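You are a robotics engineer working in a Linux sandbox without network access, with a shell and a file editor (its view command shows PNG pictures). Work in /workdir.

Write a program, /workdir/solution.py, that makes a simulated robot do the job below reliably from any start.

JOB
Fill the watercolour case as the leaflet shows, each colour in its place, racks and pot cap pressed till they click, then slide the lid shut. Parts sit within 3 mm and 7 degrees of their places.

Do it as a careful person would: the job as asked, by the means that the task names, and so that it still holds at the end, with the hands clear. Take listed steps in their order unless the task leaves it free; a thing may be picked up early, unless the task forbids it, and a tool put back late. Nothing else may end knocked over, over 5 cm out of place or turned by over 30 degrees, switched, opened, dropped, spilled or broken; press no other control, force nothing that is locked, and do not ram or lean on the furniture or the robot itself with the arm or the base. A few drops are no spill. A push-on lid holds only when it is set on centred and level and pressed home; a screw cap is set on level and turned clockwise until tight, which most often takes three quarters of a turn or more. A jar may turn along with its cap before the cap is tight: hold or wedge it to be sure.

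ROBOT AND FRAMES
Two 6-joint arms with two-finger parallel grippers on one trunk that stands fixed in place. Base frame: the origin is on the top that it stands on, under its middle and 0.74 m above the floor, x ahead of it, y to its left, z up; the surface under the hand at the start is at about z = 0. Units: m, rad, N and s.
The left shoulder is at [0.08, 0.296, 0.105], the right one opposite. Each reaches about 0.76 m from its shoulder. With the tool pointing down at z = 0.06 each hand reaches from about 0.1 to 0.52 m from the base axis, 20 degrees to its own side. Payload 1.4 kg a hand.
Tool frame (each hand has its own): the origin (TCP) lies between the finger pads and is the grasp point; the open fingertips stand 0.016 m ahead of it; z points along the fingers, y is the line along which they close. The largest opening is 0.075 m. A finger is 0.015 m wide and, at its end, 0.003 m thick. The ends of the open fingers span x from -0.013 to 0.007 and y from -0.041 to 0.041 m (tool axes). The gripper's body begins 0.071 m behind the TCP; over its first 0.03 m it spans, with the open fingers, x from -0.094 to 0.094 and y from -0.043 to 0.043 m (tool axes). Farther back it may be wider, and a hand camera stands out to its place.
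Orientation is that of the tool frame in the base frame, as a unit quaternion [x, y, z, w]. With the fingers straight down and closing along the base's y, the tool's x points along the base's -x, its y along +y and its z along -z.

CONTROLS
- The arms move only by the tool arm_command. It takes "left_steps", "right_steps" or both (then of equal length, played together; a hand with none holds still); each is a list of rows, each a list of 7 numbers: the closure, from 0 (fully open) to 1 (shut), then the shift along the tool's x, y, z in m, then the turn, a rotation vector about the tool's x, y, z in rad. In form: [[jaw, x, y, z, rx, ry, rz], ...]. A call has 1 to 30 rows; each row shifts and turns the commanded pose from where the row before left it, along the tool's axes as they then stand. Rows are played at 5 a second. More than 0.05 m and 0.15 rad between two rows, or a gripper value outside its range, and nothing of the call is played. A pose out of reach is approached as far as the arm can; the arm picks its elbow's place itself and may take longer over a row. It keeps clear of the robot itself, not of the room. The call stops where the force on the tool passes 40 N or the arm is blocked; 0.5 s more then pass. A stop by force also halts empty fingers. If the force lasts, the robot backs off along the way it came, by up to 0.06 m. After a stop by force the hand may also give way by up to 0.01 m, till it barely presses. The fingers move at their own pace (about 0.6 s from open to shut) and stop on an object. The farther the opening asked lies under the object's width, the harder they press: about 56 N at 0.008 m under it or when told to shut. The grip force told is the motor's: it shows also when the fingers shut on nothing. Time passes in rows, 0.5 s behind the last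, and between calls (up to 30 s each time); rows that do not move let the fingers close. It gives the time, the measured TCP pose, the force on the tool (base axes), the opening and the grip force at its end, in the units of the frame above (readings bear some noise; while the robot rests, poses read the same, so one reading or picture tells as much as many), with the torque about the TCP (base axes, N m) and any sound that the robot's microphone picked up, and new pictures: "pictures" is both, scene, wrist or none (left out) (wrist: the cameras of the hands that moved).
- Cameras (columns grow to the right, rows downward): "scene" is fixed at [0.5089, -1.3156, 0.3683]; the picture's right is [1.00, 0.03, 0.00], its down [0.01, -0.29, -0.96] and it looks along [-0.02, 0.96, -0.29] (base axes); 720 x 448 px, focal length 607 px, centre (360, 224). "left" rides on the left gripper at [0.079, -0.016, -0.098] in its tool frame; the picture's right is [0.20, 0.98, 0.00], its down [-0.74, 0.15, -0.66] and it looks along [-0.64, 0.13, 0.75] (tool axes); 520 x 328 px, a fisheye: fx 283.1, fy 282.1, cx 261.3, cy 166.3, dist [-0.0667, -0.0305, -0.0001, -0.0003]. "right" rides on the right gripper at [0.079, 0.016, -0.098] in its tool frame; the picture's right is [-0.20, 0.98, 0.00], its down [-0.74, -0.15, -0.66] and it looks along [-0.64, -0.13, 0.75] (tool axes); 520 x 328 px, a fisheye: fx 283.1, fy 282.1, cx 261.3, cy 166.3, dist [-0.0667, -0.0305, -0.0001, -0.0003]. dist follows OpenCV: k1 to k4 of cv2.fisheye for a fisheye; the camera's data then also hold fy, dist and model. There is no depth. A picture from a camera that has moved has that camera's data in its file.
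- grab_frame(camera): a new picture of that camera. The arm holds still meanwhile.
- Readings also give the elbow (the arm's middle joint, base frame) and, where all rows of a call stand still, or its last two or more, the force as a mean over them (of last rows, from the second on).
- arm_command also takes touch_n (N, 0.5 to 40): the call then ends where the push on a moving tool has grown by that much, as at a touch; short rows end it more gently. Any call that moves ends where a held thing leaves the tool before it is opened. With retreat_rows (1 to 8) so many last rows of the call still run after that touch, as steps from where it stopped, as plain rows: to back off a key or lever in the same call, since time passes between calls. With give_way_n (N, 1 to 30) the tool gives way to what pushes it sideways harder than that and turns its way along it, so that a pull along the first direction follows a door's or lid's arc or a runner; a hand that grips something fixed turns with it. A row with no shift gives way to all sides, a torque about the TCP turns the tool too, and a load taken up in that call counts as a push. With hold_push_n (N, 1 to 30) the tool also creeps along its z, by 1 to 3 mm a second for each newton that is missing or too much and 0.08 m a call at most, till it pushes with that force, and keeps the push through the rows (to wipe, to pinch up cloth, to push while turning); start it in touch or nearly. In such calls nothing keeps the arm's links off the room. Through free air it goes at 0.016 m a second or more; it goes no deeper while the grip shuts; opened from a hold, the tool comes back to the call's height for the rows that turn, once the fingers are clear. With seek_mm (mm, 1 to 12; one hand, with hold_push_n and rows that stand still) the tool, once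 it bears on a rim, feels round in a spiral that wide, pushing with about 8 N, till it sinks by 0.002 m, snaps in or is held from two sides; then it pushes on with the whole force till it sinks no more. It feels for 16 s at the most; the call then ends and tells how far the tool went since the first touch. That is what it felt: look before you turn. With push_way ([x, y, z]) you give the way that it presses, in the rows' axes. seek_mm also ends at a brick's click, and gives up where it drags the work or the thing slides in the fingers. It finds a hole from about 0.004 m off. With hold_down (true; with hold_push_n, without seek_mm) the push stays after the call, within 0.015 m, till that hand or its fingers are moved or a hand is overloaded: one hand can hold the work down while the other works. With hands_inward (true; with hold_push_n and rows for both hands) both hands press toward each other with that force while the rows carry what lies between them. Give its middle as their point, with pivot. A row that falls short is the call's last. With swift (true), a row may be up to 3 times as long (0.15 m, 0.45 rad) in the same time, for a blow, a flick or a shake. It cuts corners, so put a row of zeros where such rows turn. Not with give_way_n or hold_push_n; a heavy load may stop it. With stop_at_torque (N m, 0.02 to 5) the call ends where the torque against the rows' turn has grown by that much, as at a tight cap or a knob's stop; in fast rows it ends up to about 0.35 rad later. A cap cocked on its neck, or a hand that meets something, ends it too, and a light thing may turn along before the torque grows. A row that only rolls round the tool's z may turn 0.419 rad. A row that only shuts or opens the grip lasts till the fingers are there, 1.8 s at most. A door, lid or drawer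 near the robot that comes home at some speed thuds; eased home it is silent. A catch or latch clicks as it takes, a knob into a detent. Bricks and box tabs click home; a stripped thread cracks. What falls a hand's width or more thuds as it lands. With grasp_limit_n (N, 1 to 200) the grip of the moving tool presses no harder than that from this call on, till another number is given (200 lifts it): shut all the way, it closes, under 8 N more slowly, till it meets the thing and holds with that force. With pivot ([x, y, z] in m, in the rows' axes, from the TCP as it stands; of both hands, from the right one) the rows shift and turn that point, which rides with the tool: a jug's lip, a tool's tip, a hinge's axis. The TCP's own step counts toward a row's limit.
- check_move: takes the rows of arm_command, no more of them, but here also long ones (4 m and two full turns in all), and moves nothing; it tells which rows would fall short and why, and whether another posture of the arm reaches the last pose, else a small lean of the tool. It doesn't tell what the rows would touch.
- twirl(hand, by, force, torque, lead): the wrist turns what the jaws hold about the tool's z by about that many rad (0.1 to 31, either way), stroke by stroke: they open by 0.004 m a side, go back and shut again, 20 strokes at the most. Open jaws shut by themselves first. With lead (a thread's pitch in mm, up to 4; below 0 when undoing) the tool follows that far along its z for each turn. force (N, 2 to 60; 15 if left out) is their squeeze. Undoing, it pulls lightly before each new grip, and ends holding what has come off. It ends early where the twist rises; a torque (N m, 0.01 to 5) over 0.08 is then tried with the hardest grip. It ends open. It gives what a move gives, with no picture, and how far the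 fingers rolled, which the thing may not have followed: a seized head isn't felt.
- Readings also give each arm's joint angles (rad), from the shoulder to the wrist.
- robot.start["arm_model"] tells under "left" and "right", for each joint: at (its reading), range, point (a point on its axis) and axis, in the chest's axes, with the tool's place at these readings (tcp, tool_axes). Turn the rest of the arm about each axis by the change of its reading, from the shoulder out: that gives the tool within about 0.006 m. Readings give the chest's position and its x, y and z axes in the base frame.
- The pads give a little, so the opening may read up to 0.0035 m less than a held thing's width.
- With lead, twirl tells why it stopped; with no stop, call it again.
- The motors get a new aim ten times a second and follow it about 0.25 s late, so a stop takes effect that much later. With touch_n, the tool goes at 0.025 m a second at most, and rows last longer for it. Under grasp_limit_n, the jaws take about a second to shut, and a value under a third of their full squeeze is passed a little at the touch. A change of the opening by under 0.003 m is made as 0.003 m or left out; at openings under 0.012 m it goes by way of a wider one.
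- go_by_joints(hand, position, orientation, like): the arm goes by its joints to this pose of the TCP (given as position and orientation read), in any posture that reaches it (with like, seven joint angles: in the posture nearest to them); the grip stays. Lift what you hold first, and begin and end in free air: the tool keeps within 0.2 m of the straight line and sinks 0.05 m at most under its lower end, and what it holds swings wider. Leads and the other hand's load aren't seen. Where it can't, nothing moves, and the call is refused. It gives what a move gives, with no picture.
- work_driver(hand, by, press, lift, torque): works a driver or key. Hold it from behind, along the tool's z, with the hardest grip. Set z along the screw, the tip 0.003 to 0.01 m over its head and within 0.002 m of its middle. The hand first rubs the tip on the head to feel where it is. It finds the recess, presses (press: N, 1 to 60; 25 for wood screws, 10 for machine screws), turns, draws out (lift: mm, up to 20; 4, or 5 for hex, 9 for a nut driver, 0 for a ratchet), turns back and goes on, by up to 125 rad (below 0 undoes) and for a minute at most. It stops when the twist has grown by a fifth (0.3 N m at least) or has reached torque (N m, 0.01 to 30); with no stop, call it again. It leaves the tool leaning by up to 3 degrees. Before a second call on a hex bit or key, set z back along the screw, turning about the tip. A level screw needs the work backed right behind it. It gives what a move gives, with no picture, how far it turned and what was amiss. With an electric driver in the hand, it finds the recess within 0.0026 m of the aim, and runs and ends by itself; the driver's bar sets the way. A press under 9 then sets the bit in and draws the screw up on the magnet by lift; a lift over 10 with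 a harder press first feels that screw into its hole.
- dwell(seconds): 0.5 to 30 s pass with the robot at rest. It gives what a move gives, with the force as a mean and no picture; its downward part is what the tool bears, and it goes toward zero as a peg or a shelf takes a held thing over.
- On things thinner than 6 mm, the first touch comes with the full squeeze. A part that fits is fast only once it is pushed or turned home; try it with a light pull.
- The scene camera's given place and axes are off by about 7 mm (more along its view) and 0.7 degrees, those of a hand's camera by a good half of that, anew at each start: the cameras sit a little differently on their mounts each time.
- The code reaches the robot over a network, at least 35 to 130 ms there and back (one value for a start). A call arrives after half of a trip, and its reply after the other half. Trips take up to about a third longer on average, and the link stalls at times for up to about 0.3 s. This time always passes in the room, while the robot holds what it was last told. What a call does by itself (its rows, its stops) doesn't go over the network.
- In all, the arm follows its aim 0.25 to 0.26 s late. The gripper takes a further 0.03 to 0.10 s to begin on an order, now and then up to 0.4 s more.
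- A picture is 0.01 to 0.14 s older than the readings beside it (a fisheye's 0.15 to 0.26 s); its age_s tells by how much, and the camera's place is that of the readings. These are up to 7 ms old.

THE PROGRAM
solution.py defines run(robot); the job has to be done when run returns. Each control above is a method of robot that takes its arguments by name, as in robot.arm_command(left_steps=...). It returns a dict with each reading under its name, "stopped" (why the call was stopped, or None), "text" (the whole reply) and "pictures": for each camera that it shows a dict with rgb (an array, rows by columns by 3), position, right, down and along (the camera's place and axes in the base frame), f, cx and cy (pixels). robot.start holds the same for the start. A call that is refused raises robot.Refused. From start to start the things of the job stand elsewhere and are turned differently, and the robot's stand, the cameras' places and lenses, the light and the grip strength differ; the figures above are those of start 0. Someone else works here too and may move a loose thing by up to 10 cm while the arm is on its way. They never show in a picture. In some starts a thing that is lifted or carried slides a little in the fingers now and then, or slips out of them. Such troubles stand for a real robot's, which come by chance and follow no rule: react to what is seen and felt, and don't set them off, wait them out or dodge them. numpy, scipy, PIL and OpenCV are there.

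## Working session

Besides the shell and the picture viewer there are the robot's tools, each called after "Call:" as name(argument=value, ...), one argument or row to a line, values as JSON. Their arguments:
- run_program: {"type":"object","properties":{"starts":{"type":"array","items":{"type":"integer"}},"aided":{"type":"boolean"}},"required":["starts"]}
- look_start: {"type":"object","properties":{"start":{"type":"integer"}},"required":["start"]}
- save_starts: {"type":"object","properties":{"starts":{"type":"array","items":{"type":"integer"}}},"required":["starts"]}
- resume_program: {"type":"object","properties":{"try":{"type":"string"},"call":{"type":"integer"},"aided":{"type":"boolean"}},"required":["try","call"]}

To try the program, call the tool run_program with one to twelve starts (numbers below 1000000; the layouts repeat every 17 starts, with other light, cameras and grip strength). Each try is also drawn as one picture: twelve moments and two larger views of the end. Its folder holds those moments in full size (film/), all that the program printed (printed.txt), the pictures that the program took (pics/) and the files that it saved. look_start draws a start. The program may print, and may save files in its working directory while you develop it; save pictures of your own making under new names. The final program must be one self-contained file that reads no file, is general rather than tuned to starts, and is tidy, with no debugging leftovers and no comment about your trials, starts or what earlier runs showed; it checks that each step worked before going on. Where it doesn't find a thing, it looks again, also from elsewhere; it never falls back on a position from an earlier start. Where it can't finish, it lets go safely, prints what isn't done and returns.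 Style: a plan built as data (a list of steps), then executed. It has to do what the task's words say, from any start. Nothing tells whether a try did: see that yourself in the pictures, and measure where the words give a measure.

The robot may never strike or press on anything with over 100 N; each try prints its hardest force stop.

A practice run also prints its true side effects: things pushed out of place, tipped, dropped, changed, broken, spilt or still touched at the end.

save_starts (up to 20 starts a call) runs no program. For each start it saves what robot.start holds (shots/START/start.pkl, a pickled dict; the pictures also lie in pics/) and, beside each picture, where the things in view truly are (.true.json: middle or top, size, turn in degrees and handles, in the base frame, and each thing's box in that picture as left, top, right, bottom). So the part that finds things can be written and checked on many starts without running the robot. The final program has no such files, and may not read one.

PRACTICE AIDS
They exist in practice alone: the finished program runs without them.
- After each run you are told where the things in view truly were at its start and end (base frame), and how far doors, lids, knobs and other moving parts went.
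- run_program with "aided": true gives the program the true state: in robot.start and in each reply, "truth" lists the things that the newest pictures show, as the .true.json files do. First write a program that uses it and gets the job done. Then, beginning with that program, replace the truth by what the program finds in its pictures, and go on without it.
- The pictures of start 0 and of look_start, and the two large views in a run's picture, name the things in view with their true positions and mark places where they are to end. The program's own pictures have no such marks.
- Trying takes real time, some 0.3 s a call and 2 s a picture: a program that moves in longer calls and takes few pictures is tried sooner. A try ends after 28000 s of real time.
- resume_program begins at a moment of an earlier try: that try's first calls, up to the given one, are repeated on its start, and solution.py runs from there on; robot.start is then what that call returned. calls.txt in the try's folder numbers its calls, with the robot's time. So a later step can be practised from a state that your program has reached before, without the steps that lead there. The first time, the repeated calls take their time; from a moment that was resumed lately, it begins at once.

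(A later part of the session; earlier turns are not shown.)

```bash
cd /workdir && cat src/f_parts.py src/i_find.py
```

```text
# ---------------------------------------------------------------- the parts and how to find them

# Tones on a scale on which the table has TABLE_TONE.
TABLE_TONE = 12
PAINTS = {"yellow": (17.3, 16, 8.1), "orange": (17.1, 12.1, 7.2), "red": (14.7, 8.2, 8.4), "pink": (17.1, 13, 15),
          "purple": (11.5, 8.9, 13.2), "blue": (8, 9.8, 15.4), "teal": (7.8, 13.8, 14.5), "green": (8.6, 13.1, 8.3),
          "brown": (11.4, 9.4, 8.1), "black": (8.6, 8.5, 8.5)}
TOP_TONES = {"pan": (15.5, 15.3, 15.5), "rack": (13.9, 13.8, 14.1), "well": (13.2, 13.1, 13.2), "pot": (11.9, 12, 12.3),
             "cap": (7.5, 9.6, 13.8), "brush": (13, 8.3, 8.5)}


def unlike(tone, colour):
    """The squared distance of a tone from a colour, in units of what shade, which deepens it, and glare do to it."""
    seen, wanted = np.log(tone), np.log(colour)
    light = seen.mean(-1) - wanted.mean()
    hue = wanted - wanted.mean()
    off = seen - wanted - light[..., None]
    deeper = off @ unit(hue)
    return (((light + 0.05) / np.where(light < -0.05, 0.2, 0.14)) ** 2 + (norm(off) ** 2 - deeper ** 2) / 0.03 ** 2
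            + ((deeper + 0.6 * norm(hue) * light) / (0.025 + 0.2 * norm(hue))) ** 2)


def match_paints(parts):
    """All different paints for the loose pans whose paint was seen, and how unlike these are in all."""
    pans = [part for part in parts if part.paints and part.seat is None]
    names = [name for name in PAINTS if not any(part.colour == name for part in parts if part.seat is not None)]
    costs = np.reshape([np.minimum(unlike(pan.paints, PAINTS[name]), 60).mean() for pan in pans for name in names], (len(pans), len(names)))
    rows, columns = linear_sum_assignment(costs)
    return {pans[row]: names[column] for row, column in zip(rows, columns)}, costs[rows, columns].sum()


def upright(x, y, z):
    return (-x, -y, 0), (x, y, z)


class Kind:
    """A sort of part: its wire, its boxes in mm, the turns that leave it the same and the ways it can lie."""

    def __init__(self, name, count, wire, boxes, symmetry, turns=(), patch=None, propped=0, weight=0.0, outline=None, warmth=0):
        self.name, self.count, self.wire, self.boxes, self.symmetry = name, count, wire, boxes, symmetry
        self.patch = patch          # where its paint shows, in mm: half length, half width, height
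        self.propped = propped      # how high over the board it is laid out
        self.weight = weight        # in N, where it matters
        self.outline, self.warmth = outline, warmth     # a large thing's wire against the table, and the sign of its colour
        self.round = len(symmetry) > 2 and symmetry[1, 2, 2] == 1
        low, high = MM * np.array(boxes[0])
        self.middle, self.half = (low + high) / 2, (high - low) / 2
        self.corners = MM * np.vstack([box_corners(*box) for box in boxes])
        self.surface = np.c_[(*combinations(*(np.linspace(a, b, np.clip(int((b - a) / 0.001), 2, 45)) for a, b in zip(low, high))),)]
        self.surface = self.surface[box_distance(self.surface, low, high) > -1e-6]
        if self.round:
            self.surface = self.surface[norm(self.surface[:, :2]) <= high[0]]
        self.rim = np.vstack([ring(high[0] / MM, z, ANY) if self.round else loop(rectangle(*high[:2] / MM, z), ANY, 5)
                              for z in (low[2] / MM, high[2] / MM)])[:, :3]
        self.rests = [shift(z=-apply(turn @ pose(-self.middle), self.corners)[:, 2].min()) @ turn @ pose(-self.middle)
                      for turn in (np.eye(4), *turns)]
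        radius = self.half.min()
        centres = combinations(*(np.linspace(a + radius, b - radius, 1 + int(np.ceil((b - a - 2 * radius) / 0.03 - 1e-6)))
                                 for a, b in zip(low, high)))
        self.balls = np.c_[(*centres, np.full(len(centres[0]), radius))]

    def upper_wire(self, eye, up=UP):
        """The wire without the low edges of a tall part, which a seat may hide."""
        wire = self.wire(eye, up)
        return wire[wire[:, 2] > self.middle[2] + 0.002] if self.half[2] > 0.006 and up[2] > 0.7 else wire


HALF_TURN, ALL_ROUND = np.array([0, np.pi]), np.arange(24) * 15 * DEG
ON_SIDE, ON_END, OVER = rot_y(np.pi / 2), rot_x(np.pi / 2), rot_y(np.pi)
PAN_KIND = Kind("pan", 10, pan_wire, [upright(10, 15, 14)], rot_z(HALF_TURN), (ON_SIDE, ON_END, OVER), (6, 10, 13))
RACK_KIND = Kind("rack", 2, rack_wire, [upright(*RACK)], rot_z(HALF_TURN))
WELL_KIND = Kind("well", 2, well_wire, [upright(16, 16, 17)], rot_z(ALL_ROUND), (ON_SIDE,))
POT_KIND = Kind("pot", 1, pot_wire, [upright(19, 19, 24)], rot_z(ALL_ROUND), (ON_SIDE,))
CAP_KIND = Kind("cap", 1, cap_wire, [upright(CAP[0], *CAP)], rot_z(ALL_ROUND), (), (11, 11, 10))
BRUSH_KIND = Kind("brush", 1, brush_wire, [((-80, -4.5, -4.5), (80, 4.5, 4.5))], rot_x(ALL_ROUND), (), (35, 1, 3), 7.5)
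LID_KIND = Kind("lid", 1, lid_wire, [upright(*LID), upright(*HANDLE)], rot_z(HALF_TURN), propped=7, weight=1.8)
CASE_KIND = Kind("case", 1, case_wire, [upright(CASE_LENGTH, CASE_WIDTH, CASE_HEIGHT)], rot_z([0]), outline=case_outline, warmth=1)
BOARD_KIND = Kind("board", 2, board_wire, [upright(*BOARD_SIZE, BOARD_HEIGHT)], rot_z([0]), outline=board_outline, warmth=-1)
LARGE_KINDS, CLICKING_KINDS = (LID_KIND, CASE_KIND, BOARD_KIND), (RACK_KIND, CAP_KIND)
KINDS = (LID_KIND, RACK_KIND, BRUSH_KIND, CAP_KIND, WELL_KIND, POT_KIND, PAN_KIND)


@dataclass(eq=False)
class Part:
    kind: Kind
    T: np.ndarray
    score: float = 0.0
    tone: np.ndarray = None     # of its upper face, when it was found
    paints: list = field(default_factory=list)      # the tones that a pan's paint was seen in
    colour: str = None          # of that paint
    seat: np.ndarray = None     # its pose in the case, once it is there
    drags: int = 0              # how often it has been dragged

    @property
    def middle(self):
        return apply(self.T, self.kind.middle)

    def seated_wire(self, eye):
        """Its upper edges in the case's frame, as far as an eye sees them over the walls."""
        wire = self.kind.upper_wire(apply(inv(self.seat), eye))
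        wire = np.c_[apply(self.seat, wire[:, :3]), wire[:, 3:6] @ self.seat[:3, :3].T, wire[:, 6]]
        return wire[~behind(wire[:, :3], eye, CASE_WALLS[:4])]

    def covers(self, other, margin=0.0):
        """Whether the middle of another thing lies within this one's outline."""
        return box_distance(apply(inv(self.T), other.middle)[:2], -self.kind.half[:2], self.kind.half[:2]) < margin

    def among(self, parts, by_count=True):
        """Whether this part, as it was seen before, is one of these: by its place, its paint, or since all of its kind are there."""
        alike = [other for other in parts if other.kind is self.kind]
        return by_count and len(alike) == self.kind.count or any(
            norm(other.middle - self.middle) < 0.03 or self.colour and other.colour == self.colour for other in alike)

    def overlaps(self, other):
        if abs(self.middle[2] - other.middle[2]) > sum(np.abs(part.T[2, :3]) @ part.kind.half for part in (self, other)) / 2:
            return False
        return any(box_distance(apply(inv(a.T), b.middle) - a.kind.middle, -a.kind.half, a.kind.half) < 0.9 * b.kind.half[:2].min()
                   for a, b in ((self, other), (other, self)))


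def paint_at(view, kind, T):
    """The tone of a part's paint if it lies at T, or None where that doesn't show."""
    if kind.patch is None:
        return None
    if kind is not BRUSH_KIND and apply(inv(T), view.eye)[2] < MM * kind.patch[2] + 0.2 * norm(view.eye - T[:3, 3]):
        return None
    x, y = combinations(np.linspace(-1, 1, 5), np.linspace(-1, 1, 5))
    pixels = view.project(apply(T, MM * np.c_[x, y, 1 + 0 * x] * kind.patch))
    shown = view.sees(pixels)
    return np.median(sample(view.tone, pixels[shown]), 0) if shown.sum() > 5 else None


class Mosaic:
    """Several views merged into a plan of the edges that lie at a height over the ground."""
    STEP, WAYS = 0.0015, 12

    def __init__(self, views, ground, low, high, height):
        x, y = np.meshgrid(*(np.arange(a, b, self.STEP) for a, b in zip(low, high)))
        self.points = np.dstack([x, y, ground(np.dstack([x, y, 0 * x]), 0.01) + height])
        edges, self.seen = np.zeros(x.shape + (2,), np.float32), np.zeros(x.shape, np.float32)
        for view in views:
            rows, columns = np.nonzero(worth(view, self.points[::8, ::8]) > 0.01)
            if len(rows) == 0:
                continue
            window = tuple(slice(max(0, 8 * i.min() - 8), 8 * i.max() + 8) for i in (rows, columns))
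            weight = cv2.erode(np.float32(worth(view, self.points[window])), np.ones((3, 3)))
            plan = sample(view.tone, view.project(self.points[window]))
            gx, gy = (cv2.Sobel(plan, cv2.CV_32F, *order, scale=1 / 8) for order in ((1, 0), (0, 1)))
            tensor = np.dstack([(gx * gx - gy * gy).mean(2), 2 * (gx * gy).mean(2), (gx * gx + gy * gy).mean(2)])
            tensor = cv2.GaussianBlur(tensor, (0, 0), 0.9)
            edges[window] += tensor[..., :2] * (weight / (tensor[..., 2] + 0.16 ** 2))[..., None]
            self.seen[window] += weight
        edges /= self.seen[..., None] + 0.01
        angles = 2 * np.pi * np.arange(self.WAYS) / self.WAYS
        self.maps = [np.pad(edges @ np.float32([-np.cos(a), -np.sin(a)]), 100) for a in angles]

    def peaks(self, wire, period):
        """The level poses that best fit a wire seen from above, the best first."""
        wire = wire[np.linspace(0, len(wire) - 1, min(len(wire), 56)).astype(int)]
        height, width = self.seen.shape
        best, turn = np.full((height, width), -1, np.float32), np.zeros((height, width))
        for yaw in np.arange(0, period + 1e-6, np.clip(0.003 / norm(wire[:, :2]).max(), 0.035, 0.17)):
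            spots = np.round(apply(rot_z(yaw), wire[:, :3]) / self.STEP).astype(int) + 100
            ways = np.round((np.arctan2(wire[:, 4], wire[:, 3]) + yaw) * self.WAYS / np.pi).astype(int) % self.WAYS
            total = np.zeros((height, width), np.float32)
            for (u, v, _), way in zip(spots, ways):
                total += self.maps[way][v:v + height, u:u + width]
            turn[total > best] = yaw
            np.maximum(best, total, out=best)
        best /= len(wire)
        rows, columns = np.nonzero((best == cv2.dilate(best, np.ones((9, 9)))) & (best > 0.17))
        found = sorted(zip(best[rows, columns], rows, columns), reverse=True)[:80]
        return [pose(self.points[r, c]) @ rot_z(turn[r, c]) for _, r, c in found]


# ---------------------------------------------------------------- finding the parts

VIEW_NOISE = np.diag([0.001, 0.001, 0.0004, 0.004, 0.004, 0.01]) ** 2
PLAN_HEIGHTS = MM * np.array([11, 15.5, 22, 30])


def top_tone(view, kind, T):
    """The tone of the middle of a part's upper face, on the scale of the ground round it; None if hidden."""
    top = np.abs(T[2, :3]) > 0.7
    spots = np.c_[(*combinations(*([np.sign(T[2, k])] if top[k] else np.linspace(-0.55, 0.55, 5) for k in range(3))),)]
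    middle = kind.middle - (0.02, 0, 0) * np.array(kind is BRUSH_KIND)
    face = view.project(apply(T, middle + spots * kind.half))
    ground = view.project(apply(T, middle) * (1, 1, 0) + ring(38, 0, ANY)[:, :3])
    face, ground = (sample(view.tone, pixels)[view.sees(pixels)] for pixels in (face, ground))
    return TABLE_TONE * np.median(face, 0) / np.median(ground.max(1)) if len(face) > 8 < len(ground) else None


def depth_noise(view, kind, T):
    """One picture tells a small part's distance only roughly."""
    ray = np.r_[unit(apply(T, kind.middle) - view.eye), 0, 0, 0]
    return np.outer(ray, ray) * (0.00003 / kind.half.max()) ** 2


def examine(kind, T, views, spread, wire=None, noise=VIEW_NOISE, **options):
    """A part as fitted near T in several views, scored by how well they bear it out."""
    doubt, scores, weights, tones = np.diag(np.square(spread)), [], [], []
    for view in views:
        error = noise + depth_noise(view, kind, T) * (wire is not None)
        found = fit(view, wire or kind.wire, T, doubt + error, (9, 6, 4, 2.5), paint_at(view, kind, T), **options)
        share = found.count / len((wire or kind.wire)(apply(inv(T), view.eye), T[2, :3]))
        if share < 0.3:
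            continue
        scores.append(found.score)
        weights.append(share ** 2 * (0.05 + worth(view, apply(T, kind.middle))))
        tones.append(top_tone(view, kind, found.T))
        if found.score > 0.3:
            T = nudge(T, doubt @ np.linalg.solve(doubt + error, between(T, found.T)))
            doubt = np.linalg.inv(np.linalg.inv(doubt) + np.linalg.solve(np.eye(6) + found.info @ error, found.info))
    tones = [tone for tone in tones if tone is not None]
    return Part(kind, T, np.dot(scores, weights) / (sum(weights) + 0.02), np.median(tones, 0) if tones else None)


def best_views(views, kind, T, count=3):
    corners = apply(T, np.vstack([kind.corners[:8], kind.middle]))
    worths = [worth(view, corners).mean() * view.sees(view.project(corners)).mean() ** 2 for view in views]
    return [views[k] for k in np.argsort(worths)[::-1][:count] if worths[k] > 0.15 * max(worths)]


def resting_part(room, kind, T, views):
    """The part that lies at about the level pose T, flat or leaning on an edge."""
    guesses = [room.settled(kind, T, grow) for grow in (0.002, -0.002)]
    views, parts = best_views(views, kind, guesses[0]), []
    for guess in guesses[:1 + (norm(between(*guesses)[3:]) > 0.05)]:
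        spread = (0.003, 0.003, 0.0003, 0.008, 0.008, min(0.1, 0.003 / kind.half.max()))
        if kind is LID_KIND or norm(between(T, guess)[3:]) > 0.03:
            spread = np.maximum(spread, (0, 0, 0.0015, 0.04, 0.04, 0))
        parts.append(examine(kind, guess, views, spread))
    return parts[-1] if parts[-1].score > parts[0].score + 0.04 else parts[0]


def merit(room, part):
    """A part's score, less for a wrong colour, as of a pan whose paint another one has."""
    if part.kind is LID_KIND:
        return part.score
    if part.tone is None:
        return part.score - 0.15
    strange = unlike(part.tone, TOP_TONES[part.kind.name])
    if part.kind is PAN_KIND and part.T[2, 2] > 0.7:
        part.paints = [part.tone]
        strange = match_paints(room.parts + [part])[1] - match_paints(room.parts)[1]
    return part.score - 0.02 * max(0, strange - 4)


def candidates(room, views, kind, rest, plan_at):
    """Level poses at which a part may lie one way up, the likeliest first."""
    if kind is BRUSH_KIND:
        return [T @ rot_z(end) @ shift(-MM * (BRUSH_BUTT + BRUSH_NECK) / 2) @ rest
                for T in red_streaks(views, room.bench) for end in HALF_TURN]
    wire = kind.wire(apply(inv(rest), 9 * UP), rest[2, :3])
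    wire = np.c_[apply(rest, wire[:, :3]), wire[:, 3:6] @ rest[:3, :3].T]
    plan = plan_at(PLAN_HEIGHTS[np.abs(PLAN_HEIGHTS - np.median(wire[:, 2]) - MM * kind.propped).argmin()])
    standing = abs(rest[2, 2]) > 0.9
    return [level(T) @ rot_z(end) @ rest for T in plan.peaks(wire, 0 if kind.round and standing else np.pi)
            for end in HALF_TURN[:2 - standing]]


def parts_in_case(room, kind, rest, views, plans):
    """The parts that may have fallen into the case and lie there about one way up."""
    parts = []
    for floor, plan_at in plans.items() if views else ():
        places = [T for T in candidates(room, views, kind, rest, plan_at) if room.case.covers(Part(kind, T)) and room.vacant(Part(kind, T))]
        for T in places[:5]:
            parts.append(examine(kind, shift(z=floor) @ T, views, (0.003, 0.003, 0.004, 0.25, 0.25, 0.15), hidden=room.behind_walls))
    return parts


def find_parts(room, views, points, case_views=(), least=0.45):
    """Add to the room's parts those missing ones that the views show among the points, or in the case."""
    hulls = [apply(room.case.T, CASE_KIND.corners), apply(room.leaflet, MM * leaflet_corners())]
    views = [view.without(hulls) for view in views]

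    def plans(views, ground, points):
        return cache(lambda height: Mosaic(views, ground, points[:, :2].min(0), points[:, :2].max(0), height))

    def belief(part):
        """A part's merit, less if it lies in an unlikely way or where a close look has found none."""
        ups = np.abs(part.T[2, :3]) > 0.7
        unlikely = 0 if part.T[2, 2] > 0.7 or part.kind is BRUSH_KIND else 0.08 if ups[0] or part.kind.round else 0.15
        misses = sum(kind is part.kind and norm(place - part.middle) < 0.012 for kind, place in room.phantoms)
        return merit(room, part) - unlikely - 0.07 * min(misses, 2)

    plan_at = plans(views, room.ground, points)
    floors = {z: plans(case_views, lambda points, soft, z=z: z + 0 * points[..., 0], hulls[0]) for z in MM * np.array([FLOOR + 1, 21, 28, 36])}
    for kind in KINDS:
        found = []
        for rest in kind.rests if room.missing(kind) else ():
            places = [T for T in candidates(room, views, kind, rest, plan_at) if room.vacant(Part(kind, T))]
            found += [resting_part(room, kind, T, views) for T in places[:2 * room.missing(kind) + 8]]
            found += parts_in_case(room, kind, rest, case_views, floors)
            for part in sorted(found, key=belief, reverse=True):
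                if room.missing(kind) and belief(part) > (least if rest is kind.rests[-1] else 0.56) and room.vacant(part):
                    room.parts.append(replace(part, score=belief(part)))
            if not room.missing(kind):
                break
    room.name_paints()
```

```bash
cd /workdir && cat src/l_worker.py src/m_plan.py
```

```text
# ---------------------------------------------------------------- the steps of the job

NUDGE_HEIGHT = 0.030
# For a part in its seat: the least share of its edges that show, and how far beside and over the seat it may seem, in mm.
SEATED = {"pan": (0.4, 2, 3.2), "rack": (0.65, 1.5, 2.5), "well": (0.75, 1.6, 2.5), "pot": (0.5, 1.6, 2.5),
          "cap": (0.4, 2.2, 4), "brush": (0.3, 5, 8)}


@dataclass
class Step:
    name: str
    action: object          # the Worker's method that does the step
    kind: Kind = None
    way: object = None      # the Worker's method that leads the part in
    seat: tuple = None      # in the case, in mm
    rim: float = 0.0        # how far over the seat the edge lies that the part has to pass, in mm
    colour: str = None

    @property
    def T(self):
        return pose(MM * np.array(self.seat))


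def entries(step):
    """The ways to lead a pan into its seat with one corner first, each as poses in the case, and their worth.

    The tilted part comes down beside its place till it touches, sweeps level till its low corner
    meets the seat's corner, and sinks. The last pose is the one that the corner then has.
    """
    half, dip = step.kind.half, min(step.rim + 0.3, 3.8)
    ways, worths = [], []
    for x, y, offset in zip(*combinations((1, -1), (1, -1), (-7.5, -5, -2.5))):
        corner, side = half * (x, y, 0), unit(np.array([x, y, 0]))
        drop = 0.54 * MM * dip * np.cross(UP, corner / half ** 2)
        stations = ((offset, 22, 1), (offset, 4, 1), (offset, -dip - 2, 1), (2, -dip - 2, 1), (7, -dip - 3.5, 1),
                    (5.5, -dip - 5.5, 1), (1, -dip - 5, 0), (0, -dip, 1))
        ways.append([step.T @ pose(corner + MM * (a * side + (step.rim + z) * UP)) @ rot(lean * drop) @ pose(-corner)
                     for a, z, lean in stations])
        worths.append(-0.0008 * offset)
    return np.array(ways), np.array(worths)


class Worker(Handler):
    def __init__(self, robot):
        super().__init__(robot)
        self.done = {}      # by the name of each step that is done, the part that it seated
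        self.due = 0        # how many clicks should have been heard
        self.misfits = []   # the steps whose part seemed to sit well and yet didn't click

    @property
    def clicks(self):
        return sum(arm.clicks for arm in self.arms)

    def look_over(self, step):
        self.survey()

    def part_for(self, step):
        """The loose part that a step needs; a pan whose paint doesn't show will do till that is seen."""
        for last_look in (False, True):
            parts = [part for part in self.room.parts if part.kind is step.kind and part.seat is None and part.colour in (step.colour, None)]
            if parts:
                return min(parts, key=lambda part: (part.colour != step.colour, norm(part.middle - (self.room.case.T @ step.T)[:3, 3])))
            if last_look:
                raise Trouble(f"the {step.name} was not found")
            self.search()

    def install(self, step):
        """Bring a part to its seat, by way of drags and regrasps where needed."""
        room = self.room
        self.press_home()
        for _ in range(12):
            part, seat, fitters = self.part_for(step), None, self.hands
            if part.colour == step.colour:
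                if part.kind is LID_KIND:
                    fitters = self.make_room(room.boards[1].drags > 0 or remoteness(room, self.hands, LID_KIND, part.T) > AWKWARD)
                    if not fitters:
                        raise Trouble("there is no room for the lid")
                elif step.name not in self.misfits and (seat := self.seat_under(part, step)) is not None:
                    return self.fix(part, seat)
                seat = room.case.T @ step.T
            move = first_move(room, self.hands, part, seat, fitters)
            if (move is None or move.cost > AWKWARD + 2.5 * (part.kind.round + move.grasp.by_rim)) and self.bring_nearer(part):
                continue
            if move is None:
                room.phantoms.append((part.kind, part.middle))
                room.parts.remove(part)
                raise Trouble(f"the {step.name} is out of reach")
            note("==", step.name, move.arm.name, move.last, "cost %.1f r %.2f" % (move.cost, norm(part.middle - move.arm.root * (1, 1, 0))),
                 "tilt %.0f>%.0f" % (tilt_of(move.start @ move.grasp.T @ DOWN) / DEG, tilt_of(move.end @ move.grasp.shut @ DOWN) / DEG),
                 "w %.0f c %.1f" % (move.grasp.width / MM, move.grasp.cost))
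            if not self.approach(part, move):
                continue
            self.take(part, move)
            if move.last:
                return self.insert(move.arm, step, inv(seat) @ move.end)
            if move.grasp.by_rim:
                self.put_away(move.arm)
            else:
                self.put(part, move)
        raise Trouble(f"the {step.name} could not be brought home")

    def seat_under(self, part, step):
        """Of a step's equal seats, the one that a part is seen to sit in already; None if it lies elsewhere."""
        found = inv(self.room.case.T) @ part.T
        seat = min(step.T @ part.kind.symmetry, key=lambda seat: norm(between(seat, found)[3:]))
        off = between(seat, found)
        near = norm(off[:3]) < 0.008 and norm(off[3:]) < 0.5
        return seat if near and self.confirm(self.viewer(part.middle), part, seat, []) else None

    def fix(self, part, seat):
        part.seat = seat
        self.room.put_case(self.room.case.T)
        self.due += part.kind in CLICKING_KINDS
        return part

    def insert(self, arm, step, equal):
        """Lead a held part into its seat, turned by one of its symmetries."""
        room, part = self.room, arm.held
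        step.way(self, arm, step, equal, self.go(arm, hover(room.case.T @ step.T @ equal @ inv(arm.hold))))
        views = [self.draw_back(arm)]
        if part.kind is LID_KIND:
            return part
        if self.confirm(arm, part, step.T @ equal, views):
            return self.fix(part, step.T @ equal)
        room.parts.remove(part)
        raise Trouble(f"the {step.name} is not to be seen in its seat")

    def confirm(self, arm, part, seat, views):
        """Look from more and more sides till a part is seen to sit in a seat; False if it isn't."""
        for _ in range(4 - len(views)):
            views += filter(None, [self.look_round(arm, part.middle, views)])
            if len(views) > 1 and self.sits(part.kind, seat, self.aligned(views)):
                return True
        return False

    def sits(self, kind, seat, views):
        """Whether aligned views show a part in a seat: from each side its top must seem to lie where it should."""
        wanted, (least, beside, over) = self.room.case.T @ seat, SEATED[kind.name]
        rows, shifts, scores = [np.diag([0.3, 0.3, 0.1])], [np.zeros(3)], []
        for view in views:
            found = fit(view, kind.upper_wire, wanted, (0.003, 0.003, 0.0002, 0.005, 0.005, 0.03), (10, 7, 4, 3, 2),
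                        paint_at(view, kind, wanted), hidden=self.room.behind_walls)
            if found.count >= 12:
                ray = apply(wanted, kind.middle + kind.half * UP) - view.eye
                rows.append(found.score * np.c_[np.eye(2), -ray[:2] / ray[2]])
                shifts.append(found.score * (found.T - wanted)[:2, 3])
                scores.append(found.score)
        off = np.linalg.lstsq(np.vstack(rows), np.concatenate(shifts), rcond=None)[0] / MM
        note("SITS", kind.name, np.round(scores, 2).tolist(), off, truth(kind.name, apply(seat, kind.middle) / MM))
        return len(scores) > 0 and np.mean(scores) > least and norm(off[:2]) < beside and off[2] < over

    def seated_off(self, arm, step, equal, case):
        """By a picture, the nudge from a seat to the held part."""
        view = self.room.look(arm)
        self.spot_held(arm, view)
        with suppress(Trouble):
            case = self.spot_case(view, 0.003)
        off = between(np.eye(4), inv(case @ step.T) @ view.tool @ arm.hold @ inv(equal))
        note("OFF", off, arm.force, truth(step.kind.name, np.array(step.seat) + step.kind.middle / MM))
        return off

    def corner_in(self, arm, step, equal, view):
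        """Draw a rack's low corner over the floor till it catches in the corner of its shallow recess, and lay the rack flat."""
        y = -np.sign(step.seat[1])
        for attempt, x in enumerate((1, -1) * 3):
            self.spot_held(arm, view)
            case = self.spot_case(view)
            seat, corner = case @ step.T, step.kind.half * (x, y, 0)

            def lead(station, lean, *forces, **options):
                """Bring the corner to a station, in mm toward the recess's corner, with forces that way."""
                T = pose(corner + MM * np.multiply(station, (x, y, 1))) @ rot(lean * DEG * np.array([-8 * y, 4 * x, 0])) @ pose(-corner)
                arm.glide(seat @ T @ equal @ inv(arm.hold), point=apply(arm.hold @ inv(equal), corner),
                          forces=np.multiply(forces or [NO_FORCE], (x, y, 1)) @ seat[:3, :3].T, **options)

            lead((-5, -7, 24), 1, still=0)
            lead((-5, -7, 6), 1, still=0)
            lead((-5, -7, 0), 1, NO_FORCE, (0, 0, -1), pace=0.003)
            lead((1, -6, 0), 1, (0.85, 0, -1), pace=0.002, still=0)
            lead((1, 1, 0), 1, (0.85, 0.85, -1), pace=0.002)
            lead((0.5, 0.5, 0), 0, (0.25, 0.25, -1.4), pace=0.004, still=2)
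            if np.abs(self.seated_off(arm, step, equal, case)[:2]).max() < 0.0013 + 0.0004 * attempt:
                return self.let_go(arm, arm.grasp.width + 0.011)
            view = self.draw_back(arm)
        raise Trouble(f"the {step.name} would not go in")

    def tilt_in(self, arm, step, equal, view):
        """Lead a pan into its cell with one corner first."""
        room, part, tried = self.room, arm.held, np.zeros(12)
        for attempt in range(4):
            self.spot_held(arm, view)
            case = self.spot_case(view)
            ways, worths = entries(step)
            ways = case @ ways @ equal @ inv(arm.hold)
            load = np.c_[apply(arm.hold, part.kind.rim), np.zeros(len(part.kind.rim))]
            boxes = [box for box in room.boxes([part]) if (box[0][2, 3] + MM * box[2][2]) > MM * (step.seat[2] + step.rim + 1.5)]
            q = inverse(arm.root, ways)
            gaps = [room.clearance(arm, q[:, [0, 1, 2, -1]], arm.gap, None, boxes).min(1) + 0.002,
                    room.low_gap(placed(ways[:, :3], load), boxes).min(1) - 0.0015]
            gaps = np.where(arm.slack(q).min(1) > 0.01, np.min(gaps, 0), -1)
            best = (np.minimum(gaps, 0.004) + 0.1 * gaps + worths - 0.0015 * tried).argmax()
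            note("ways", best, "%.1f" % (gaps[best] / MM))
            if gaps[best] < -0.002:
                break
            way = ways[best, :-1]
            tried[best - best % 3:][:3] += 1
            arm.glide(*way[:2], still=0)
            arm.glide(way[2], pace=0.006)
            arm.glide(*shift(z=between(way[2], arm.tool)[2] + 0.0003) @ way[3:5], pace=0.005)
            arm.glide(*way[5:], pace=0.008, still=2)
            off = self.seated_off(arm, step, equal, case)
            if norm(off[:2]) < (0.0035 if off[2] < 0.0025 else 0.002) and off[2] < 0.004 + 0.001 * attempt:
                return self.let_go(arm, arm.grasp.width + 0.011)
            view = self.draw_back(arm)
        raise Trouble(f"the {step.name} would not go in")

    def nudge_in(self, arm, step, equal, view):
        """Set a round part down a little beside its seat, where it tips in, and sweep it home with one finger."""
        room, opening = self.room, arm.grasp.width + 0.008
        self.spot_held(arm, view)
        case = self.spot_case(view)
        tool = case @ step.T @ equal @ arm.grasp.shut
        bottom = tool @ arm.hold
        lowest = np.r_[bottom[:2, 3], apply(bottom, step.kind.rim)[:, 2].min()]
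        down = pose(apply(case @ step.T, MM * step.rim * UP) - lowest) @ tool
        level_with = shift(z=apply(case, NUDGE_HEIGHT * UP)[2] - apply(down, TIP)[:, 2].min()) @ down
        past = 0.0105 if step.kind is WELL_KIND else 0.0085
        sweeps = np.array([[pose(a * sign * tool[:3, 1]) @ T for a, T in ((-0.003, down), (-0.003, level_with), (past, level_with))]
                           for sign in (1, -1)])
        boxes = room.boxes([arm.held] + [part for part in room.parts if part.kind is POT_KIND and step.kind is CAP_KIND])
        gaps = room.clearance(arm, inverse(arm.root, sweeps), opening, None, boxes).min(1)
        note("sweeps", gaps / MM)
        down, start, end = sweeps[gaps.argmax()]
        arm.glide(*(pose(MM * (z * UP + x * case[:3, 0])) @ down for x, z in ((-4, 32), (-3, 20), (0, 8), (0, -3))), pace=0.008, still=2)
        note("down", between(down, arm.tool), truth(step.kind.name, np.array(step.seat) + step.kind.middle / MM))
        self.let_go(arm, opening)
        note("open", truth(step.kind.name, np.array(step.seat) + step.kind.middle / MM))
        arm.glide(start, end, shift(z=0.003) @ level_with, pace=0.005)

    def lay_in(self, arm, step, equal, view):
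        """Lower the brush past the end wall, line it up in its forks, push it up to that wall and lay it down."""
        forks = MM * np.array([[-69, 0, 0], [68, 0, 0]])
        self.spot_held(arm, view)
        seat = self.spot_case(view) @ step.T

        def tools(*stations):
            return [seat @ shift(MM * x, 0, MM * z) @ equal @ inv(arm.hold) for x, z in stations]

        arm.glide(*tools((10, 33), (10, 15)), still=2)
        for attempt in range(8):
            seat = self.spot_case(self.room.look(arm)) @ step.T
            arm.glide(*tools((6, 12), (3, 7), (0, 3)), pace=0.006, still=2)
            off = apply(inv(seat) @ arm.tool @ arm.hold @ inv(equal), forks) - forks
            note("lay", off.ravel() / MM, truth("brush", step.seat), arm.force)
            if np.abs(off[:, 1]).max() < 0.0015 + 0.0002 * attempt:
                break
            arm.glide(shift(z=0.01) @ arm.tool, still=2)
        else:
            raise Trouble("the brush would not line up with its forks")
        arm.glide(*tools((-12, 3), (-11, 0)), pace=0.006)
        self.let_go(arm, arm.grasp.width + 0.008)

    def press(self, part):
        """Press on a seated part with the shut fingers, harder and harder, till it clicks."""
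        room, options, clicks = self.room, [], self.clicks
        point = apply(part.T, MM * np.array([CELL_PITCH / 2 * (part.kind is RACK_KIND), 0, 0]))
        point[2] = room.support(point[None], 0.004)[0]
        for arm in self.hands:
            tools = pose(point) @ rot_z(heading(point - arm.root)) @ SLANTS
            tools = tools @ pose(-fingertip(tools))
            costs = tool_costs(room, arm, shift(z=0.003) @ tools, 0, room.furniture())
            options.append((costs.min() + 0.5 * (arm is not self.busy), arm, inv(room.case.T) @ tools[costs.argmin()]))
        _, arm, touch = min(options, key=lambda option: option[0])
        arm.opening = 0
        touch = self.spot_case(self.go(arm, hover(room.case.T @ touch))) @ touch
        arm.glide(hover(touch, 0.012), shift(z=-0.001) @ touch)
        for force in (6, 12, 17, 22, 28):
            if self.clicks <= clicks:
                arm.push(-force * UP, pace=0.01, still=2)
                note("press", force, between(touch, arm.tool), arm.force, arm.reply.get("heard"))
        arm.push(NO_FORCE, pace=0.01)
        arm.glide(hover(touch), still=2)
        note("PRESSED", truth(part.kind.name, apply(part.seat, part.kind.middle) / MM))

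    def press_home(self):
        """Press the racks and the cap, the nearest first, while a click is due; False if it doesn't come."""
        parts = [part for part in self.room.parts if part.kind in CLICKING_KINDS and part.seat is not None]
        for part in sorted(parts, key=lambda part: norm(part.middle - self.busy.tool[:3, 3])):
            if self.clicks < self.due:
                self.press(part)
        heard, self.due = self.clicks >= self.due, min(self.clicks, self.due)
        return heard

    def click(self, step):
        """Press the part that was put in last; without a click it has to be put in anew."""
        if not self.press_home():
            name, part = self.done.popitem()
            part.seat = None
            self.misfits.append(name)
            raise Trouble("there was no click")

    def thread_in(self, arm, step, equal, view):
        """Feel one corner of the lid into its groove, swing the other in after it, and slide the lid half way."""
        room, lid = self.room, arm.held

        def tool_at(*station):
            return case @ lid_at(*station) @ inv(hold)

        def lead(*stations, forces=(NO_FORCE,), **options):
            """Lead the lid through stations with forces in the case's axes; gives where its corner is, as lid_at counts."""
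            arm.glide(*(tool_at(*station) for station in stations), point=apply(hold, LID_CORNER), forces=forces @ case[:3, :3].T, **options)
            corner = apply(inv(case) @ arm.tool @ hold, LID_CORNER) / MM - GROOVE[0] * UP
            note("lead", np.array(stations[-1][:3]), corner, truth("lid"), arm.force)
            return corner

        for _ in range(4):
            self.spot_held(arm, view)
            case, hold = room.case.T, arm.hold @ inv(equal)
            arm.glide(hover(tool_at(20)), pace=0.025, still=2)
            case = self.spot_case(room.look(arm))
            lead((116, LID[1], 22), pace=0.025, still=0)
            on_walls = lead((116, LID[1], 2, 0, 0, -2), forces=(NO_FORCE, -UP), pace=0.008, still=2)
            case = case @ shift(z=MM * (on_walls[2] + GROOVE[0] - CASE_HEIGHT))
            lead((116, LID[1], 18), (140, 56, 18, 8, 1))
            beside, bias = np.array([117, 60, 4.5, 8, 0.5]), np.zeros(5)
            for _ in range(4):
                miss = beside[:3] - lead(beside + bias + (4, -6, 6, 0, 0), beside + bias, pace=0.006)
                if np.abs(miss).max() < 1.2:
                    break
                bias[:3] += miss
            lead(bias + (117, 65, 4.5, 8, 0.5), forces=(NO_FORCE, (0, 1.5, 0)), pace=0.003)
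            lead(bias + (117, 66, -2, 8, 0.5), forces=((0, 1.5, 0), (0, 1.5, -1.2)), pace=0.001)
            lead(bias + (117, 69, 0, 3, 0.5), forces=((0, 1.5, -1),), pace=0.002)
            lead(bias + (114, 69, 0, 0, 0.3), forces=((0, 1, -0.5),), pace=0.001)
            x, y, z = lead(bias + (104, 69, 0, -1, 0.3), forces=((0, 1, -0.5),), pace=0.001)
            if x < 112 and abs(z) < 3:
                stations = [(ahead, y - 1, z + 0.5) for ahead in range(80, -41, -20)]
                able = arm.slack(inverse(arm.root, np.array([hover(tool_at(*station)) for station in stations]))) > 0.03
                x, y, z = lead(*stations[:max(1, np.cumprod(able).sum())], pace=0.01)
                rise = lead((x, y, z + 8), pace=0.004, still=2)[2] - lead((x, y, z - 2), pace=0.004, still=2)[2]
                note("RISE %.1f" % rise)
                if rise < 5:
                    lid.seat = lid_at(x) @ equal
                    return self.let_go(arm, arm.grasp.opening)
            lead((140, y - 2, z + 1), pace=0.008)
            view = self.draw_back(arm)
        raise Trouble("the lid would not enter its grooves")

    def spot_lid(self, lid):
        """By a picture, the lid's pose in the case, which it may have pushed along."""
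        room = self.room
        view = self.look_round(self.busy, lid.middle, []) or room.look(self.busy)

        def filled_case(eye, up):
            return np.vstack([case_wire(eye)] + [part.seated_wire(eye) for part in room.parts if part.kind in (WELL_KIND, CAP_KIND)])

        case, found = (fit(view, wire, sweep(view, wire, T, (0.14, 0.012), 4, 0.1), CASE_DOUBT, (6, 4, 2.5))
                       for T, wire in ((room.case.T, filled_case), (lid.T, lid_wire)))
        seen = inv(case.T) @ found.T
        note("LID", between(LID_SHUT, seen), truth("lid"), "%.2f %.2f" % (case.score, found.score))
        if min(case.score, found.score) < 0.48 or abs(seen[1, 3]) > 0.005 or seen[0, 3] < LID_SHUT[0, 3] - 0.007:
            raise Trouble("the lid is not to be seen in its grooves")
        lid.seat = shift(seen[0, 3] - LID_SHUT[0, 3]) @ LID_SHUT @ rot_z(np.round(yaw_of(seen) / np.pi) * np.pi)
        room.put_case(case.T)

    def shut(self, step):
        """Slide the lid along its grooves till a picture shows it home."""
        room = self.room
        lid = next(part for part in room.parts if part.kind is LID_KIND)
        for attempt in range(5):
            self.spot_lid(lid)
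            short = lid.seat[0, 3] - LID_SHUT[0, 3]
            if short < 0.0005 * attempt:
                return lid
            path = shift(-np.linspace(0, short + 0.008, 3 + int(short / 0.012))) @ lid.seat
            lid.T = self.slide(lid, room.case.T @ path, 1.5)
            self.busy.glide(hover(self.busy.tool, 0.015), hover(self.busy.tool))
        raise Trouble("the lid would not shut")

    def tidy(self, step):
        """Slide the lid's board back to where it stood, if it was drawn up."""
        board = self.room.boards[1]
        while board.drags and np.abs(between(board.T, self.home) / (0.022, 0.022, 1, 1, 1, 0.25)).max() > 1:
            if board.drags > 9:
                raise Trouble("the board could not be put back")
            self.move_board(board, slide(board.T, self.home))

    def rest(self, step):
        for arm in sorted(self.hands, key=lambda arm: arm is not self.busy):
            self.room.travel(arm, self.room.parked(arm))

    def give_up(self):
        """Put down what is held, if need be on what lies under it, and take the hands away."""
        with suppress(Exception):
            self.recover(everywhere=False)
        for arm in self.hands:
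            if arm.held is not None:
                points = apply(arm.tool @ arm.hold, arm.held.kind.rim)
                with suppress(Exception):
                    arm.glide(shift(z=(self.room.support(points, 0) - points[:, 2]).max()) @ arm.tool, still=2)
                with suppress(Exception):
                    self.let_go(arm, arm.grasp.opening)
                    self.draw_back(arm)
        with suppress(Exception):
            self.rest(None)


# ---------------------------------------------------------------- the job, in the leaflet's order

PLAN = [
    Step("look over the bench", Worker.look_over),
    Step("warm rack", Worker.install, RACK_KIND, Worker.corner_in, (*RACK_SEATS[0], 11), 2),
    Step("click the warm rack", Worker.click),
    Step("cool rack", Worker.install, RACK_KIND, Worker.corner_in, (*RACK_SEATS[1], 11), 2),
    Step("click the cool rack", Worker.click),
    *(Step(f"{colour} pan", Worker.install, PAN_KIND, Worker.tilt_in,
           (RACK_SEATS[k // 5][0] + CELL_PITCH * (k % 5 - 2), RACK_SEATS[k // 5][1], 14), 7, colour)
      for k, colour in enumerate(PAINTS)),
    Step("inner well", Worker.install, WELL_KIND, Worker.nudge_in, (*WELL_SEATS[0], 12.4), 6),
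    Step("outer well", Worker.install, WELL_KIND, Worker.nudge_in, (*WELL_SEATS[1], 12.4), 6),
    Step("pot", Worker.install, POT_KIND, Worker.nudge_in, (*POT_SEAT, 12.4), 6),
    Step("pot cap", Worker.install, CAP_KIND, Worker.nudge_in, (*POT_SEAT, 29.4), 7),
    Step("click the pot cap", Worker.click),
    Step("brush", Worker.install, BRUSH_KIND, Worker.lay_in, (-41.3, 0, 31), 4),
    Step("lid", Worker.install, LID_KIND, Worker.thread_in, (CASE_LENGTH + LID[0], 0, CASE_HEIGHT)),
    Step("shut the lid", Worker.shut),
    Step("put the board back", Worker.tidy),
    Step("take the hands away", Worker.rest),
]
TRIES = 12


def work(worker):
    """Do the first step that isn't done, over and over, till none is left or one has failed too often."""
    failures, troubled = Counter(), False
    while (steps := [step for step in PLAN if step.name not in worker.done]) and failures[steps[0].name] < TRIES:
        step = steps[0]
        try:
            if troubled:
                worker.recover(everywhere=failures[step.name] % 3 == 2)
            note("STEP", step.name, None if troubled else checkpoint(worker, "s%d" % PLAN.index(step)))
            worker.done[step.name], troubled = step.action(worker, step), False
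        except Exception as trouble:
            note("EXC", "" if isinstance(trouble, Trouble) else traceback.format_exc(limit=-3))
            print(f"{step.name}: {trouble}")
            note("TROUBLE", step.name, trouble, checkpoint(worker, "t%d" % sum(failures.values())))
            failures[step.name] += 1
            troubled = True
    return steps


def run(robot):
    worker = Worker(robot)
    left = work(worker)
    if left:
        worker.give_up()
    print("Not done: " + ", ".join(step.name for step in left) if left else "The case is filled and shut.")
```

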